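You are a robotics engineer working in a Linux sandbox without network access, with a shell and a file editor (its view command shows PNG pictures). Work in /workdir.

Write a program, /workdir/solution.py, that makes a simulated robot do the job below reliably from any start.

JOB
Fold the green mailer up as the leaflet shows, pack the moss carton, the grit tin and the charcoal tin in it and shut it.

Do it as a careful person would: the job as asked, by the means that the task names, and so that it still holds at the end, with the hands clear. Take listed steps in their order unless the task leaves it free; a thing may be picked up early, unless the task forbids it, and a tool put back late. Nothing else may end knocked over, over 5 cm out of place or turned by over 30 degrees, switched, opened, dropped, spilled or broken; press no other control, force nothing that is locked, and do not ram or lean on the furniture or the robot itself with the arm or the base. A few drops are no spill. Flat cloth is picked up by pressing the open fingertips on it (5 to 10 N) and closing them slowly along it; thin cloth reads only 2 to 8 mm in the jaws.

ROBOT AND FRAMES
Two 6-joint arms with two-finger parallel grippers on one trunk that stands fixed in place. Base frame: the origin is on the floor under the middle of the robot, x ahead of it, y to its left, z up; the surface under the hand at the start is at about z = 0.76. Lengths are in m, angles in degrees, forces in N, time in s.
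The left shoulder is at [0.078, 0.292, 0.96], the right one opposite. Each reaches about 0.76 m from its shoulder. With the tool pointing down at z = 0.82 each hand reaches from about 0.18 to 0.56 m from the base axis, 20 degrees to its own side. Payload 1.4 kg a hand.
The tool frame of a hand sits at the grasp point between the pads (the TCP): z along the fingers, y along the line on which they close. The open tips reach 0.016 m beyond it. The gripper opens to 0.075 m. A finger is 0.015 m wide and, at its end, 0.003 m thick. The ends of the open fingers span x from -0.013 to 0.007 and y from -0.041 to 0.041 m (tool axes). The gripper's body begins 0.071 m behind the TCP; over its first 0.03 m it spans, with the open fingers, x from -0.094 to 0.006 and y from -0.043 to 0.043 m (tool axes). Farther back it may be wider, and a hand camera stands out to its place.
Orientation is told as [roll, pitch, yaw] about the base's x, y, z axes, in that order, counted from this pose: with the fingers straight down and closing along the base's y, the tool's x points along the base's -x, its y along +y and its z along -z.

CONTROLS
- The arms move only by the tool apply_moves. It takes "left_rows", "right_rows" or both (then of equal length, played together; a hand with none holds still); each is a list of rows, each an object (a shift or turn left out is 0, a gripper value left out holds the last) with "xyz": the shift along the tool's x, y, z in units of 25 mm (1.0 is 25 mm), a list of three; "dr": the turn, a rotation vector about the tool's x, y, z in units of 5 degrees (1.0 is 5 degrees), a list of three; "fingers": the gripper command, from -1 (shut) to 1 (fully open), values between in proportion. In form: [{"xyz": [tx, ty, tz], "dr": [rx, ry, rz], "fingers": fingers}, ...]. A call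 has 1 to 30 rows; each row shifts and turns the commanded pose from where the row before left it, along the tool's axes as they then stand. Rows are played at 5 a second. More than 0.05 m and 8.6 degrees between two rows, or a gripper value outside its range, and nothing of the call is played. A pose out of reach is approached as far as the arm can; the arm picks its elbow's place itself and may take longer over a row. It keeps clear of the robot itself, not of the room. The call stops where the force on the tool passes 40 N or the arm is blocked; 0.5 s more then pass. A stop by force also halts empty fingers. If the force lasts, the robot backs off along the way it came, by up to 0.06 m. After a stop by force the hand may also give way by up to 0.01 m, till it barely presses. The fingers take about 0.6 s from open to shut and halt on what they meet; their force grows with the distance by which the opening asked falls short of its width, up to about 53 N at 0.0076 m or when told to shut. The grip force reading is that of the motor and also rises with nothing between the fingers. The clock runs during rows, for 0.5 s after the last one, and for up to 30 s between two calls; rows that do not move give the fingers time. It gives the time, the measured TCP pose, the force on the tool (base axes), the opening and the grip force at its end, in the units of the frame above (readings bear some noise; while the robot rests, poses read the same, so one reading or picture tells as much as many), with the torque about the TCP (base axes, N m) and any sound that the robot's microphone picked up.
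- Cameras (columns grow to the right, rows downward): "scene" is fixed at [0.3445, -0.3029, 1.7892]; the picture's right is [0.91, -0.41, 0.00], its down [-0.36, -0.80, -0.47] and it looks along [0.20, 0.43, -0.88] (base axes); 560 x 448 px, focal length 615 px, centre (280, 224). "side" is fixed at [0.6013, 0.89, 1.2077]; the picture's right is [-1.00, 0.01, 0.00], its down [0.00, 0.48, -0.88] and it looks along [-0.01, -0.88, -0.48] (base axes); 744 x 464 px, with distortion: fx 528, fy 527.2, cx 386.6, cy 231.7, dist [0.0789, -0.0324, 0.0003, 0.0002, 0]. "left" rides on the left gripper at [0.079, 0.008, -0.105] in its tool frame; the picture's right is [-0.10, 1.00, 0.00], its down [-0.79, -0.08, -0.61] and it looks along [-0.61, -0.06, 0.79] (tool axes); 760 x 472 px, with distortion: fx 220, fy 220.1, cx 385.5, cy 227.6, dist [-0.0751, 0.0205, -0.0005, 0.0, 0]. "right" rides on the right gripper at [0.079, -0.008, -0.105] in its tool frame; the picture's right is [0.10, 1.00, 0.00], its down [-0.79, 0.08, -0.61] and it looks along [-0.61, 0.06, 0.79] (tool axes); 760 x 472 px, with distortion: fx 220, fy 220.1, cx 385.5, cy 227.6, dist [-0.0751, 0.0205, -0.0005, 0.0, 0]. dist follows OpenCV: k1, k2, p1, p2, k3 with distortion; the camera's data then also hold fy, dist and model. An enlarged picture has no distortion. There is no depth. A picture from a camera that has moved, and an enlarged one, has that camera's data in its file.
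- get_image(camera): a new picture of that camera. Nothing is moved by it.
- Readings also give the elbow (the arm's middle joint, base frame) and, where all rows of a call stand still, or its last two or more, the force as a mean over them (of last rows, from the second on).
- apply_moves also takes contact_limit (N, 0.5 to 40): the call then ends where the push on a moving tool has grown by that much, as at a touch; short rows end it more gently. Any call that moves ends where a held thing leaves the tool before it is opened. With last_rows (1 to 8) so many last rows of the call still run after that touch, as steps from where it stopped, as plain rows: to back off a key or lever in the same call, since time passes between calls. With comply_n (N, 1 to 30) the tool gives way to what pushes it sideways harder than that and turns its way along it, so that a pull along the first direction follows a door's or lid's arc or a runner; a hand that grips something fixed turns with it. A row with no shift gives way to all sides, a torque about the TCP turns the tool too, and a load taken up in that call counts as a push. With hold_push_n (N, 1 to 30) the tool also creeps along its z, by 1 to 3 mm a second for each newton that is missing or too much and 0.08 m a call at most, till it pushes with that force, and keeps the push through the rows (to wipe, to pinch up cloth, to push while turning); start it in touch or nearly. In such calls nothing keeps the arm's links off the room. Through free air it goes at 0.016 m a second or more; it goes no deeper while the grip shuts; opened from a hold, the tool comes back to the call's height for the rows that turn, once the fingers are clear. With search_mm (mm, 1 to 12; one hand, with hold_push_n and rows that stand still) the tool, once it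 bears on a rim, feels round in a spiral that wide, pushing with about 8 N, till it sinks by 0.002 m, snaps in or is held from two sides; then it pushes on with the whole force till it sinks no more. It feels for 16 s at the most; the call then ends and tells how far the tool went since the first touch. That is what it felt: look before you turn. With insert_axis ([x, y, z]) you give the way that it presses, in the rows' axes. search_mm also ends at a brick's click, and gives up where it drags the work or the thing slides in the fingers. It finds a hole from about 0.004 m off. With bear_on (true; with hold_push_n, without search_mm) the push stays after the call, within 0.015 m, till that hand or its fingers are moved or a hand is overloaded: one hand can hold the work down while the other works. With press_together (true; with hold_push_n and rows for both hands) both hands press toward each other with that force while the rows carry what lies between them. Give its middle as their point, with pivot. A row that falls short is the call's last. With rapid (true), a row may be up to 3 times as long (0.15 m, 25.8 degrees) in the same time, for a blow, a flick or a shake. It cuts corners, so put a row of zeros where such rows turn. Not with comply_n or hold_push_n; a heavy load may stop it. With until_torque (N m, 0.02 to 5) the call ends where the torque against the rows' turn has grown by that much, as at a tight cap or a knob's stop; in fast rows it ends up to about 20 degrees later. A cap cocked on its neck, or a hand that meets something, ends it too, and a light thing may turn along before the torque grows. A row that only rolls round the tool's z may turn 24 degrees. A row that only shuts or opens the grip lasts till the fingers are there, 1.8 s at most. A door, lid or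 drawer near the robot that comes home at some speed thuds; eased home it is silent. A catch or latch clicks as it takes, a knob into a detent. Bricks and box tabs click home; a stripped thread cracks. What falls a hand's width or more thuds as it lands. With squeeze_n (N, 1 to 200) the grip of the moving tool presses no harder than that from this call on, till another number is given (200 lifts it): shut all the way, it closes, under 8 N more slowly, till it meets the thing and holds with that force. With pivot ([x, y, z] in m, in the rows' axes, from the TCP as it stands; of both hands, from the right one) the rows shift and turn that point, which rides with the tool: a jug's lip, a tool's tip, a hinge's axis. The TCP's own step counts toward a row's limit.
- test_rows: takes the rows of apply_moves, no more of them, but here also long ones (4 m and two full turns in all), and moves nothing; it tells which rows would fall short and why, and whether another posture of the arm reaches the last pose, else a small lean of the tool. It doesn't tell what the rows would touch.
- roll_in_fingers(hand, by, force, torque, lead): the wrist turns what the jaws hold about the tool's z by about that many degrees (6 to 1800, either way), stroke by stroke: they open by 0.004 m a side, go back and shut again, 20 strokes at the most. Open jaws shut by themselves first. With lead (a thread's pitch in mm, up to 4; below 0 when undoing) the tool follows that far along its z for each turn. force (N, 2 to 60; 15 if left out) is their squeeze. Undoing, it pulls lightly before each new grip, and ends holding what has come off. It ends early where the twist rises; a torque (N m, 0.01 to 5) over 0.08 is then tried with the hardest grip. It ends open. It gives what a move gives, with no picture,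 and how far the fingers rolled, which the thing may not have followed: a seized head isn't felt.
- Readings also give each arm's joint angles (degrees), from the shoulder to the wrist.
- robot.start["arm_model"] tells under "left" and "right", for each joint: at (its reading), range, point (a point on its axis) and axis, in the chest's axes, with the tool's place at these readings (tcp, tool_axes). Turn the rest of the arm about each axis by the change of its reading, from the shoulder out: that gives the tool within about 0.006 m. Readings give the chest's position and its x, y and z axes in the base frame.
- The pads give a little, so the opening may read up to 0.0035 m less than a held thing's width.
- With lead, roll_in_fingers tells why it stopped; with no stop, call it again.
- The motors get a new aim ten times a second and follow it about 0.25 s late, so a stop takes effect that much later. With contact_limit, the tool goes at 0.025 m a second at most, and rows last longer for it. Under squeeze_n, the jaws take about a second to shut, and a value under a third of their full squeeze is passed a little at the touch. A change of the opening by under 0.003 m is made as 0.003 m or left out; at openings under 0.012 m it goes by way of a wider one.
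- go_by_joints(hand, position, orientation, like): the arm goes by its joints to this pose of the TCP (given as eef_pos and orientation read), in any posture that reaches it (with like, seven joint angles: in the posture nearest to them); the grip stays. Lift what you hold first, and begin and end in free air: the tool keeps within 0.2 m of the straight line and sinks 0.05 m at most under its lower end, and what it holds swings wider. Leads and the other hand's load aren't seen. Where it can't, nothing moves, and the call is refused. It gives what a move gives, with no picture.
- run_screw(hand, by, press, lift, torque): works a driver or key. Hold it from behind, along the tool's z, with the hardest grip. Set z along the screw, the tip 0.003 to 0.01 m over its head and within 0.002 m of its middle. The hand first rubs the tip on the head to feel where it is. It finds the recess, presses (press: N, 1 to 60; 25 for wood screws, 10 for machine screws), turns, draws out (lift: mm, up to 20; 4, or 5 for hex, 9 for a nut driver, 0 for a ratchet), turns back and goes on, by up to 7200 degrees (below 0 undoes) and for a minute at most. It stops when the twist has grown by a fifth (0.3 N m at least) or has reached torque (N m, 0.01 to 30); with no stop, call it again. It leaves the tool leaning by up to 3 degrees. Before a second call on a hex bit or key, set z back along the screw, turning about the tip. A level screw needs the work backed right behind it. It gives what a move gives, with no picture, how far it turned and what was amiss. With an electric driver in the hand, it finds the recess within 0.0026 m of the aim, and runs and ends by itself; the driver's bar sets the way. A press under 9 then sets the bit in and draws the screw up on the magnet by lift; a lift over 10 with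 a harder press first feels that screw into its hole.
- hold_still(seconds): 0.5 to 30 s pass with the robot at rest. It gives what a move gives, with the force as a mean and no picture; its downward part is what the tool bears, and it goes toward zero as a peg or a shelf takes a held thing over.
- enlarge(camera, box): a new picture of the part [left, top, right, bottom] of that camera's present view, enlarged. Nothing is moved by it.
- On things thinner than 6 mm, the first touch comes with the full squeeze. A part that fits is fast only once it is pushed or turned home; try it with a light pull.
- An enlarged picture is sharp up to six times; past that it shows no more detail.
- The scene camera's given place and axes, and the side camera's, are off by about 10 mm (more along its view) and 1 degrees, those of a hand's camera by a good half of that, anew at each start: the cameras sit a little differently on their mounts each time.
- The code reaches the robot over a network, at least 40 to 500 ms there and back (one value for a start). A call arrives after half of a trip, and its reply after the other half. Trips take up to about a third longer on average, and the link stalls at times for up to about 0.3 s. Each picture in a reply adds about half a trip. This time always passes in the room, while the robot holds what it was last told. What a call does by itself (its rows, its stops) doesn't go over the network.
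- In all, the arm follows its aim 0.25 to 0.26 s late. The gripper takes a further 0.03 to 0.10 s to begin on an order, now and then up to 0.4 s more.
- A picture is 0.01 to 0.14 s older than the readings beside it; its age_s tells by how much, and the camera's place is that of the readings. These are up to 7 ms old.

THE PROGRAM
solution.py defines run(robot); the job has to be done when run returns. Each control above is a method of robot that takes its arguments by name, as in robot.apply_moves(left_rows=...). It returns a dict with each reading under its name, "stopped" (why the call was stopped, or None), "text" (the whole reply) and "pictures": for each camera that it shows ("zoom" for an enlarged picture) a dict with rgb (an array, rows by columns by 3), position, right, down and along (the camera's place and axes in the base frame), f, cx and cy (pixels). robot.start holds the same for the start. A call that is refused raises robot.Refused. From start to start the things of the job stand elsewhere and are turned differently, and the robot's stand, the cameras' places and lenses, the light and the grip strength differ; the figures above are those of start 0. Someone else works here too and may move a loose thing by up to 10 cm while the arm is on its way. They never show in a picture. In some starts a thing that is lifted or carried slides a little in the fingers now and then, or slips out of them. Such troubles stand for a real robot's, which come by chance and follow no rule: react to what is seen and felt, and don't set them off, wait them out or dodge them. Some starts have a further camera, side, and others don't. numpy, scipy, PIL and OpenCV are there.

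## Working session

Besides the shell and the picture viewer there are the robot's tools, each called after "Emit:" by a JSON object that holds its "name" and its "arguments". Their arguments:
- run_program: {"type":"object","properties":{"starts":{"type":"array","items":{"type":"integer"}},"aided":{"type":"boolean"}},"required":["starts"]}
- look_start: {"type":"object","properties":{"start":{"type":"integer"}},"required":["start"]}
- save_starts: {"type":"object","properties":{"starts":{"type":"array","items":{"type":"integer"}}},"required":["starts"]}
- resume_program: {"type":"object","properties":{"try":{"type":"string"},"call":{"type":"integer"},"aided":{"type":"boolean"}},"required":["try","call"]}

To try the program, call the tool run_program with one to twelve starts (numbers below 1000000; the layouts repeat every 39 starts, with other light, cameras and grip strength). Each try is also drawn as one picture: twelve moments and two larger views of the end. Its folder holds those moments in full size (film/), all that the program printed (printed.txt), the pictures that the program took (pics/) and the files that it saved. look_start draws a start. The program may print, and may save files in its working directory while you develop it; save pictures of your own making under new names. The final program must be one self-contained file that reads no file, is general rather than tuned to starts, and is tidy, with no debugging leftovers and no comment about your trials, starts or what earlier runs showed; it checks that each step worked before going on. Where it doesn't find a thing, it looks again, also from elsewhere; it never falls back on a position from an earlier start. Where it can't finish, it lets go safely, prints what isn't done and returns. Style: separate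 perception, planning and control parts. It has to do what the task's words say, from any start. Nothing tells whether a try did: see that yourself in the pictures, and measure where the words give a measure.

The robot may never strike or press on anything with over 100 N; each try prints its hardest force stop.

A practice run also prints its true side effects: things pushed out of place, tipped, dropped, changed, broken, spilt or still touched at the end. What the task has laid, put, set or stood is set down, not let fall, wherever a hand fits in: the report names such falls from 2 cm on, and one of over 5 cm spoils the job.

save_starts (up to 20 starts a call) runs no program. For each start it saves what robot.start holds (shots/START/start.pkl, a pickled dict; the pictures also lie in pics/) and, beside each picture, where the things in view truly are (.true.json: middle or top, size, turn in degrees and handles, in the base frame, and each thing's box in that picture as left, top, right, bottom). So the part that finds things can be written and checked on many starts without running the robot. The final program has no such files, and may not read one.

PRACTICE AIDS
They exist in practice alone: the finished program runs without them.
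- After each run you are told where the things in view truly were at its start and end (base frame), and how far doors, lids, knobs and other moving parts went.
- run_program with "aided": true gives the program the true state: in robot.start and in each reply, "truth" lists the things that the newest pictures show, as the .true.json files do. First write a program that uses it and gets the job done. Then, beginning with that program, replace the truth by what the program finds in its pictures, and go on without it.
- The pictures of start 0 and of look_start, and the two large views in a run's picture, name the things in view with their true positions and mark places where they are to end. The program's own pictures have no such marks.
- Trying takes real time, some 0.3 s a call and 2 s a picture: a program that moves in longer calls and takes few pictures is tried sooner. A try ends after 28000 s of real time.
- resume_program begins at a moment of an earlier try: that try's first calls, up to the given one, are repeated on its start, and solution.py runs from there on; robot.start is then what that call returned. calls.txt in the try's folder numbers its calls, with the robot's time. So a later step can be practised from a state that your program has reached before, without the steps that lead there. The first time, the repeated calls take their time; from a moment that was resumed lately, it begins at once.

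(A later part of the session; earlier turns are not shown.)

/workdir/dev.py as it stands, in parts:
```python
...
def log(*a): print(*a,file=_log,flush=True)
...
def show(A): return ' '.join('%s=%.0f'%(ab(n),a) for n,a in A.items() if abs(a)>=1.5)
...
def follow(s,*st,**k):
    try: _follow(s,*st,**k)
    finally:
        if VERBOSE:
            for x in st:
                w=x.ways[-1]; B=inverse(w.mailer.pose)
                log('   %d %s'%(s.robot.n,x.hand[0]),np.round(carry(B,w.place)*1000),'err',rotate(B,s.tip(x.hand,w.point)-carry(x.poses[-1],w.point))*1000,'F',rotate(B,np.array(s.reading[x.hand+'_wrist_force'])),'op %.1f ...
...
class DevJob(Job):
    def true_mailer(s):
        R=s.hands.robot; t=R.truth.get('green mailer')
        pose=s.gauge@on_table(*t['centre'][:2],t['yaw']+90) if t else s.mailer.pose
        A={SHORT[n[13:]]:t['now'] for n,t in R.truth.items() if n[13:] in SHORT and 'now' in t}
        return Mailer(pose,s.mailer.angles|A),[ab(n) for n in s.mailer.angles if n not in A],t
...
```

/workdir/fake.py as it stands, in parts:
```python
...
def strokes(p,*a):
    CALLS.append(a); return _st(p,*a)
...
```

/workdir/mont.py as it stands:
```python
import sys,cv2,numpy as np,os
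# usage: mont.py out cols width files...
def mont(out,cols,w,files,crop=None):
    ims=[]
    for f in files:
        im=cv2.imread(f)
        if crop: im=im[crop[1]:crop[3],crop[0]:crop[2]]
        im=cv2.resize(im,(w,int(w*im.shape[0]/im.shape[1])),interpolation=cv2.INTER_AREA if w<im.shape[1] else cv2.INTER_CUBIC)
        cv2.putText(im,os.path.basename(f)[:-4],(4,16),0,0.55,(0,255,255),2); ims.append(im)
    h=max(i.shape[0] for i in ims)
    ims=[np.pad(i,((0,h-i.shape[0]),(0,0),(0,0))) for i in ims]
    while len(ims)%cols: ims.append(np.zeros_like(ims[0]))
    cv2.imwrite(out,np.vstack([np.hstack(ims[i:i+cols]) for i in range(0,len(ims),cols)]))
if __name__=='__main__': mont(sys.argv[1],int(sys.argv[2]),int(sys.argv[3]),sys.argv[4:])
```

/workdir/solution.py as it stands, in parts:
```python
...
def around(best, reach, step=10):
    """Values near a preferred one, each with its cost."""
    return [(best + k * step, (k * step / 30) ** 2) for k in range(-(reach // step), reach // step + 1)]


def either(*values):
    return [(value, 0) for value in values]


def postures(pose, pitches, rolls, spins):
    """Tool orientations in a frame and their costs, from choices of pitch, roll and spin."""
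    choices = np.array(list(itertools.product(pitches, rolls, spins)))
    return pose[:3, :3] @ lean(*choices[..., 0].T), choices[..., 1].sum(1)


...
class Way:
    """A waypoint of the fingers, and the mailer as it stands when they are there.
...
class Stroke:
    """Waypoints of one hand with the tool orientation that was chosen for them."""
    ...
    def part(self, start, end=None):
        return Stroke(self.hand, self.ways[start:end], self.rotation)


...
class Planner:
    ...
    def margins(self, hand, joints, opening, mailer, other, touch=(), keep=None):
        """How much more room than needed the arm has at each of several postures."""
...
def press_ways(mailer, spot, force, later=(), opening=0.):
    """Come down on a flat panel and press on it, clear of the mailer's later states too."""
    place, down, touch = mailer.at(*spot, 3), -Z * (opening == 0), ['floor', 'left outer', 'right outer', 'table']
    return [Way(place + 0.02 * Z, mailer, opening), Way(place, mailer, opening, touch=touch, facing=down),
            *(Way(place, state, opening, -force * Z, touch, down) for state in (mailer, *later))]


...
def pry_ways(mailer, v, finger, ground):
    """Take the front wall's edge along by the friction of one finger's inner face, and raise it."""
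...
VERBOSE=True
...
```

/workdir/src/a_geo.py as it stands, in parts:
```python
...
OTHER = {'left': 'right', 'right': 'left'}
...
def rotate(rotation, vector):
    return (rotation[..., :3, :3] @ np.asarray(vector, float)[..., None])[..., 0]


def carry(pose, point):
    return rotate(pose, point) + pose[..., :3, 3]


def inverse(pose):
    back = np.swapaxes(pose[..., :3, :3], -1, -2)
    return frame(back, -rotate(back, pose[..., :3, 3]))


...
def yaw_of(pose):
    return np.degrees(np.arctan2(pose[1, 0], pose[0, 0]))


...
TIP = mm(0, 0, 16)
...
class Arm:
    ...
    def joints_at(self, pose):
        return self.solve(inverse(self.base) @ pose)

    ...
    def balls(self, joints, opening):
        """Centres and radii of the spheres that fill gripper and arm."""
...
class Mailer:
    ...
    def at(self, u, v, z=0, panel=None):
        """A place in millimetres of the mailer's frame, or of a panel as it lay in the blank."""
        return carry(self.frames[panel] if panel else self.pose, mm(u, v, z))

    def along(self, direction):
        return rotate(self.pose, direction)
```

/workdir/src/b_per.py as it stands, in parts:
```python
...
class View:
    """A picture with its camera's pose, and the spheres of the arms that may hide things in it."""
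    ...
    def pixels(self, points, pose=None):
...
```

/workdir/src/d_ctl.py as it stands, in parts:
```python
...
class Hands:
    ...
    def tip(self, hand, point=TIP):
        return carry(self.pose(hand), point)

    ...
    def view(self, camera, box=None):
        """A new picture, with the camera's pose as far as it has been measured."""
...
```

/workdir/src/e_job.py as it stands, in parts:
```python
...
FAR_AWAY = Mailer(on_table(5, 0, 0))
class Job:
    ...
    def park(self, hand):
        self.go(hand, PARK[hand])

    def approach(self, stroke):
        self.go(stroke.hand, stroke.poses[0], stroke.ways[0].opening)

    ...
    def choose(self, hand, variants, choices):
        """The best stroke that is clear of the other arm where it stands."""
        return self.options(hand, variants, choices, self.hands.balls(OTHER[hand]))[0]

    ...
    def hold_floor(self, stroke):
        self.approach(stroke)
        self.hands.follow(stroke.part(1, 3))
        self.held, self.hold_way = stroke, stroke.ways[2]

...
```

```bash
cd /workdir && ./pr 019_start9; ./pr 019_start22
```

```text
runs/019_start9
== survey 0 0s
misfit 0.50 gauge [ 8.9 -8.6 0. 0. 0. -1.3] table 0.324 0.474
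== lay_out 31 57s
 33 l [ 0. 0. 23.] err [-1.4 1.7 -3. ] F [-0. 0.2 -0.5] op 0.0
36 66s LOOK [435. 113.] -2 tilt 0 ?LI,TU,lw,ri,rw
 38 l [ 0. 0. 23.] err [-0.8 1.8 -4.3] F [-0.3 0.2 -0.6] op 0.0
41 72s LOOK [429. 114.] -2 tilt 0 ?TU,li,lw,ri,rw
 43 l [ 0. 0. 23.] err [-3.6 0.3 -4. ] F [-0.9 -0. -0.1] op 0.0
46 77s LOOK [425. 114.] -2 tilt 0 ?TU,li,lw,ri,rw
 48 l [ 0. 0. 23.] err [-1.9 -0.5 -2.7] F [ 2.2 -0.7 -0.2] op 0.0
51 82s LOOK [422. 115.] -2 tilt 0 ?TU,li,lw,ri,rw
== raise_front 51 82s
 54 r [35. -5. 3.] err [ 0.8 -3.1 1.3] F [ 3.9 0.9 15.4] op 0.0
 57 l [-75. 45. 52.] err [-0.3 1.6 -1.2] F [ 1.3 -0.1 -0.1] op 59.9
60 104s LOOK [438. 117.] -9 tilt 0 FR=5 ?TU,li,lw,ri,rw
 62 l [-76. 45. 55.] err [-4.2 1.8 -2. ] F [ 2.2 0.3 -0.8] op 59.9
65 113s LOOK [445. 117.] -12 tilt 0 FR=13 ?TU,li,lw,ri,rw
 67 l [-74. 45. 48.] err [-15.5 1.1 -8.2] F [-0.4 -1. -1.6] op 60.1
70 122s LOOK [447. 116.] -13 tilt 0 FR=52 ?TU,li,lw,ri,rw
FAILED Trouble('the left hand finds no free way') ['raise_front', 'fold', 'run_stroke', 'approach', 'go']
73 122s LOOK [447. 116.] -13 tilt 0 FR=51 ?TU,li,lw,ri,rw
runs/019_start22
== survey 0 0s
misfit 0.58 gauge [6.2 6.8 0. 0. 0. 0.4] table 0.228 0.446
== lay_out 31 61s
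 33 l [ 0. 0. 23.] err [-1.8 0.5 -3.6] F [ 0.6 -0.7 -1. ] op 0.0
36 71s LOOK [402. 76.] -4 tilt 0 ?TU,li,lw,ri,rw
 38 l [ 0. -0. 23.] err [-3. 0.4 -5.3] F [ 0.3 -0.4 -2.1] op 0.0
41 76s LOOK [408. 76.] -4 tilt 0 ?TU,li,lw,ri,rw
 43 l [ 0. -0. 23.] err [-3.8 0.7 -5.9] F [-0.6 -0.2 -1.8] op 0.0
46 82s LOOK [410. 77.] -4 tilt 0 ?TU,li,lw,ri,rw
== raise_front 46 82s
 49 r [35. -5. 3.] err [ 2. -2.3 1.8] F [ 2. -0.5 15.5] op 0.0
 TXT 51 stopped in row 4 (left hand): the force on the tool passed its limit at 40 N (the readings are from after the stop); the commanded pose is now the measured one
 51 l [-78. 45. 61.] err [-65.5 3.7 -58.4] F [ 0. -0.4 0.3] op 59.7
FAILED Bump('stopped in row 4 (left hand): the force on the tool passed its limit at 40 N (the readings are from after the stop); the commanded pose is now the measured one') ['raise_front', 'run_stroke', 'follow', 'follow', 'play']
54 98s LOOK [410. 77.] -4 tilt 0 ?TU,li,lw,ri,rw
```

```bash
cd /workdir && ls -l --time-style=full-iso runs/019_start*/{log.txt,solution.py,ck_survey*} | awk '{print $7,$9}'; tail -22 runs/019_start9/calls.txt | paste -sd' '; ls runs/019_start9/pics | tail -24 | grep png | paste -sd' '; cd runs/019_start9/pics; python3 ../../../mont.py ../../../v/a.png 3 560 $(ls *.png | tail -12 | head -9)
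```

```text
11:10:51.535625510 runs/019_start22/ck_survey_31.pkl
11:12:28.568414123 runs/019_start22/log.txt
11:08:33.028049782 runs/019_start22/solution.py
11:10:45.483527331 runs/019_start9/ck_survey_31.pkl
11:14:56.132420347 runs/019_start9/log.txt
11:08:33.205514069 runs/019_start9/solution.py
52 86.3 s apply_moves 53 90.9 s apply_moves 54 92.9 s apply_moves 55 96.7 s apply_moves 56 103.3 s apply_moves 57 104.0 s apply_moves 58 104.1 s enlarge 59 104.2 s get_image 60 104.3 s get_image 61 106.2 s apply_moves 62 112.8 s apply_moves 63 112.8 s enlarge 64 112.9 s get_image 65 113.0 s get_image 66 115.1 s apply_moves 67 121.5 s apply_moves 68 121.6 s enlarge 69 121.7 s get_image 70 121.8 s get_image 71 132.9 s enlarge 72 133.0 s get_image 73 133.1 s get_image
073_zoom.png 074_left.png 075_right.png 079_zoom.png 080_left.png 081_right.png 085_zoom.png 086_left.png 087_right.png 088_zoom.png 090_left.png 091_right.png
```

View /workdir/v/a.png

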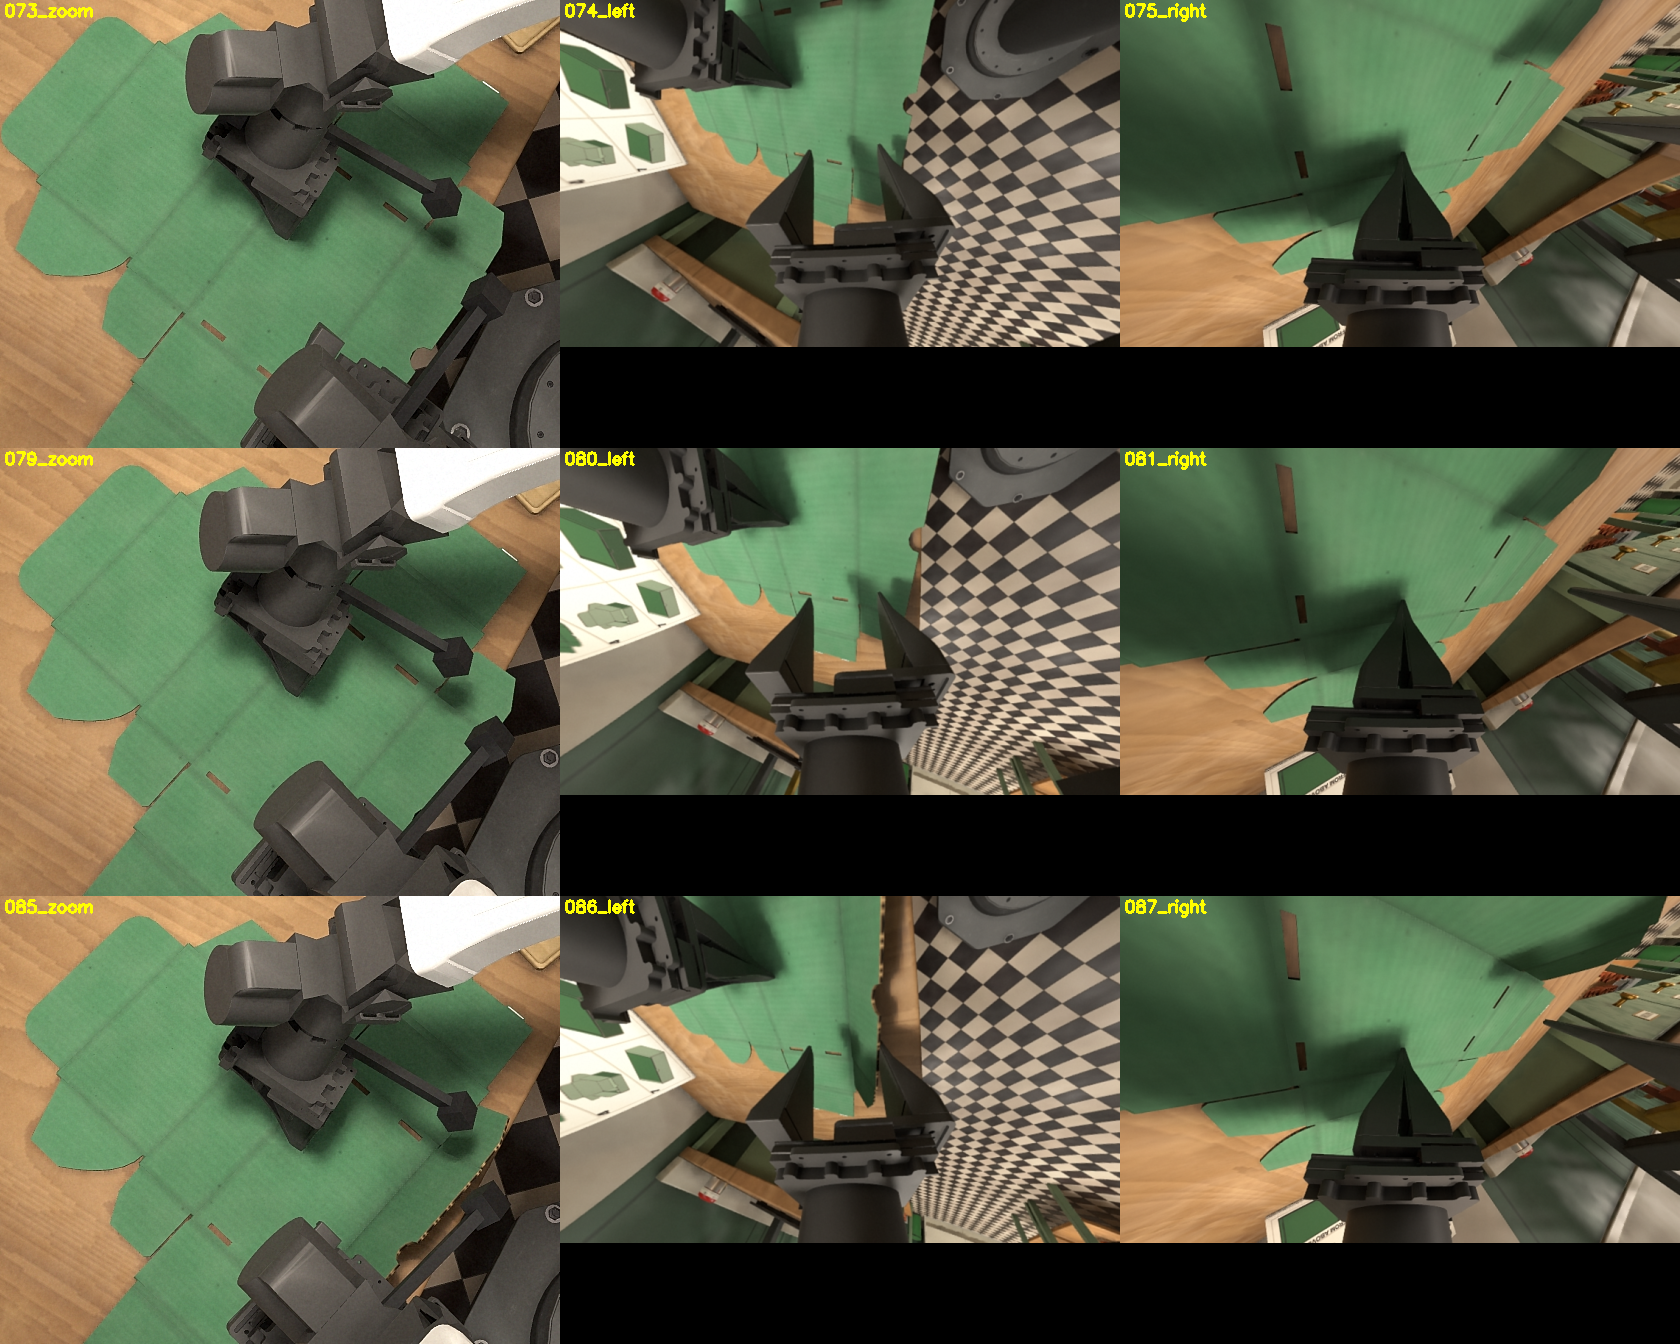

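```bash
cd /workdir && cat > exp.py <<'E'

def peek(s,tag,hand,point=TIP,B=None):
    R=s.hands.robot; R.truth={}; c=View(s.scene_pic).pixels(s.mailer.at(0,0,30)); x,y=np.clip(c,[80,64],[480,384]).astype(int).tolist()
    s.hands.view('scene',[x-80,y-64,x+80,y+64]); m,_,t=s.true_mailer(); I=inverse(B if B is not None else s.mailer.pose); r=s.hands.reading
    log(tag,'tip',carry(I,s.hands.tip(hand,point))*1000,'F',rotate(I,np.array(r.get(hand+'_mean force',r[hand+'_wrist_force']))),'box',(I@m.pose)[:2,3]*1000,'%.0f'%yaw_of(I@m.pose),show(m.angles),'oth',carry(I,s.hands.tip(OTHER[hand]))*1000)
    return m
def exp1(s):
    global VERBOSE; VERBOSE=False
    s.park('left'); m=s.mailer
    hold=s.choose('right',[press_ways(m,(35,15),18)],postures(m.pose,around(0,10),around(25,10),around(60,30,30))); s.hold_floor(hold)
    st=s.choose('left',[press_ways(m,(0,150),6)],postures(m.pose,either(0),either(0),either(-60))); s.approach(st); s.hands.follow(st,rest=3); peek(s,'press','left')
    w=st.ways[2]
    for f in (2,4,6,8):
        s.hands.follow(Stroke('left',[Way(w.place,m,0,w.push+f*m.along(Y),facing=-Z)],st.rotation),rest=3); peek(s,'pull%d'%f,'left')
    s.hands.follow(st.part(0,1))
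    s.mailer=m=peek(s,'up','left')
    work=s.planner.strokes('left',pry_ways(m,30,-1,-8),postures(m.pose,either(22),either(-5,-10),either(-90)))[0]
    log('margin',s.planner.margins('left',s.arms['left'].joints_at(work.poses),.06,FAR_AWAY,s.hands.balls('right'))*1000)
    s.approach(work)
    for i,w in enumerate(work.ways):
        s.hands.follow(work.part(i,i+1),speed=.04,rest=2)
        if i>0: peek(s,'%d %s'%(i,np.round(carry(inverse(m.pose),w.place)*1000)[::2]),'left',w.point)
    s.mailer=peek(s,'end','left'); s.park('left')
    w=hold.ways[2]
    for f in (4,8,12):
        s.hands.follow(Stroke('right',[Way(w.place,m,0,-14*Z+f*m.along(X),facing=-Z)],hold.rotation),rest=3); peek(s,'Rpull%d'%f,'right')
DevJob.exp1=exp1; DevJob.STEPS=['lay_out','exp1']
E
./mk exp1 019_start9 lay_out
```

```text
runs/019_start9/ck_lay_out_51.pkl
```

Emit:
{"name": "resume_program", "arguments": {"try": "019_start9", "call": 51, "aided": true}}

```text
start 9: the program ran to its end; ended at 93 s after 6 calls; force stops 0; side effects: refill is still touched; picture: runs/020_start9/film.png
truly, at the start (base frame, m): green mailer middle [0.448, 0.122, 0.721], turned -91.0 degrees; moss carton middle [0.462, -0.236, 0.736], turned 67.0 degrees; green mailer inside top [0.452, 0.122, 0.723], turned -91.0 degrees; grit tin middle [0.385, -0.208, 0.735], turned 75.0 degrees; charcoal tin middle [0.539, -0.264, 0.736], turned 74.0 degrees; green mailer right front ear middle [0.358, 0.009, 0.721], turned to -0.0 degrees (shut 90.0, open 0.0); green mailer front wall middle [0.359, 0.124, 0.721], turned to 0.0 degrees (shut 90.0, open 0.0); green mailer right outer wall middle [0.445, -0.004, 0.721], turned to -0.0 degrees (shut 90.0, open 0.0); green mailer right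 wall top middle [0.445, -0.039, 0.721], turned to 0.0 degrees (shut 90.0, open 0.0); green mailer right inner wall middle [0.444, -0.075, 0.721], turned to 0.0 degrees (shut 90.0, open 0.0); green mailer left front ear middle [0.363, 0.239, 0.721], turned to -0.0 degrees (shut 90.0, open 0.0); green mailer right back ear middle [0.533, 0.005, 0.721], turned to 0.0 degrees (shut 90.0, open 0.0); green mailer back wall middle [0.537, 0.12, 0.721], turned to -0.0 degrees (shut 90.0, open 0.0); green mailer left outer wall middle [0.451, 0.248, 0.721], turned to -0.0 degrees (shut 90.0, open 0.0); green mailer left wall top middle [0.452, 0.284, 0.721], turned to 0.0 degrees (shut 90.0, open 0.0); goods tray middle [0.462, -0.236, 0.725], turned 70.0 degrees
truly, at the end (base frame, m): green mailer middle [0.413, 0.123, 0.721], turned -91.0 degrees; moss carton middle [0.462, -0.236, 0.736], turned 67.0 degrees; green mailer inside top [0.417, 0.122, 0.723], turned -91.0 degrees; grit tin middle [0.385, -0.208, 0.735], turned 75.0 degrees; charcoal tin middle [0.539, -0.264, 0.736], turned 74.0 degrees; green mailer back wall middle [0.502, 0.121, 0.721], turned to 0.0 degrees (shut 90.0, open 0.0); green mailer front wall middle [0.324, 0.124, 0.722], turned to 0.1 degrees (shut 90.0, open 0.0); green mailer left back ear middle [0.503, 0.236, 0.722], turned to 0.1 degrees (shut 90.0, open 0.0); green mailer left outer wall middle [0.416, 0.248, 0.722], turned to 0.1 degrees (shut 90.0, open 0.0); green mailer right back ear middle [0.498, 0.006, 0.722], turned to 0.0 degrees (shut 90.0, open 0.0); green mailer right outer wall middle [0.41, -0.003, 0.721], turned to 0.0 degrees (shut 90.0, open 0.0); green mailer lid middle [0.589, 0.119, 0.722], turned to -0.0 degrees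 (shut 90.0, open 0.0); green mailer left wall top middle [0.416, 0.284, 0.722], turned to 0.0 degrees (shut 90.0, open 0.0); green mailer left front ear middle [0.328, 0.239, 0.722], turned to 0.0 degrees (shut 90.0, open 0.0); green mailer right front ear middle [0.323, 0.009, 0.722], turned to 0.0 degrees (shut 90.0, open 0.0); green mailer right wall top middle [0.409, -0.039, 0.722], turned to 0.0 degrees (shut 90.0, open 0.0)
truly, parts that move: green mailer right front ear turns from 90 (shut) to 0 (open) degrees: -0 at the start, -0 to -0 on the way, 0 at the end; green mailer front wall turns from 90 (shut) to 0 (open) degrees: 0 at the start, 0 to 0.1 on the way, 0.1 at the end; green mailer right outer wall turns from 90 (shut) to 0 (open) degrees: -0 at the start, -0 to 0.1 on the way, 0 at the end; green mailer right wall top turns from 90 (shut) to 0 (open) degrees: 0 at the start, 0 to 0 on the way, 0 at the end; green mailer right inner wall turns from 90 (shut) to 0 (open) degrees: 0 at the start, 0 to 0 on the way, 0 at the end; green mailer left front ear turns from 90 (shut) to 0 (open) degrees: -0 at the start, -0 to -0 on the way, 0 at the end; green mailer right back ear turns from 90 (shut) to 0 (open) degrees: 0 at the start, 0 to 0 on the way, 0 at the end; green mailer back wall turns from 90 (shut) to 0 (open) degrees: -0 at the start, -0 to -0 on the way, 0 at the end
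```

```bash
cd /workdir && ./pr
```

```text
runs/020_start9
== exp1 51 82s
FAILED Trouble('the left hand cannot get at the mailer') ['exp1', 'choose', 'options']
57 92s LOOK [422. 115.] -2 tilt 0 ?TU,li,lw,ri,rw
```

```bash
cd /workdir && ls -la . src && wc -l src/*.py dev.py exp.py fake.py
```

```text
.:
total 1012
drwxr-xr-x 11 agent agent   4096 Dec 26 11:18 .
drwxr-xr-x 22 root  root    4096 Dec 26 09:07 ..
drwxr-xr-x  2 agent agent   4096 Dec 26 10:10 __pycache__
-rw-r--r--  1 agent agent   4543 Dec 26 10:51 dev.py
-rw-r--r--  1 agent agent   1927 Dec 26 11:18 exp.py
-rw-r--r--  1 agent agent   2303 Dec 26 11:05 f1.txt
-rw-r--r--  1 agent agent   2206 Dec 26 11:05 f2.txt
-rw-r--r--  1 agent agent   3734 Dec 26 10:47 fake.py
-rw-r--r--  1 agent agent  22074 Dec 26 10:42 layouts.pkl
-rwxr-xr-x  1 agent agent    634 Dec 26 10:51 mk
-rw-r--r--  1 agent agent    781 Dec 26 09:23 mont.py
drwxr-xr-x  2 agent agent   4096 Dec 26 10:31 old
drwxr-xr-x  2 agent agent   4096 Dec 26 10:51 old2
drwxr-xr-x  2 agent agent   4096 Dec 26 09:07 pics
-rwxr-xr-x  1 agent agent    135 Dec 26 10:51 pr
drwxr-xr-x 23 agent agent   4096 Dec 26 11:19 runs
drwxr-xr-x 27 agent agent   4096 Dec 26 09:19 shots
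-rw-r--r--  1 agent agent 916163 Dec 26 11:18 solution.py
drwxr-xr-x  2 agent agent   4096 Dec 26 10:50 src
drwxr-xr-x  3 agent agent   4096 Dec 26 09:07 start0
-rw-r--r--  1 agent agent   1627 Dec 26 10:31 t1.py
-rw-r--r--  1 agent agent    930 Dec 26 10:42 t4.py
drwxr-xr-x  2 agent agent   4096 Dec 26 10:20 v

src:
total 84
drwxr-xr-x  2 agent agent  4096 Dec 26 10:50 .
drwxr-xr-x 11 agent agent  4096 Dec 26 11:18 ..
-rw-r--r--  1 agent agent 13044 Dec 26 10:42 a_geo.py
-rw-r--r--  1 agent agent 15195 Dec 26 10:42 b_per.py
-rw-r--r--  1 agent agent 19739 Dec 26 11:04 c_plan.py
-rw-r--r--  1 agent agent  5702 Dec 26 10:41 d_ctl.py
-rw-r--r--  1 agent agent 12718 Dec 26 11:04 e_job.py
  318 src/a_geo.py
  307 src/b_per.py
  385 src/c_plan.py
  116 src/d_ctl.py
  275 src/e_job.py
   76 dev.py
   27 exp.py
   62 fake.py
 1566 total
```

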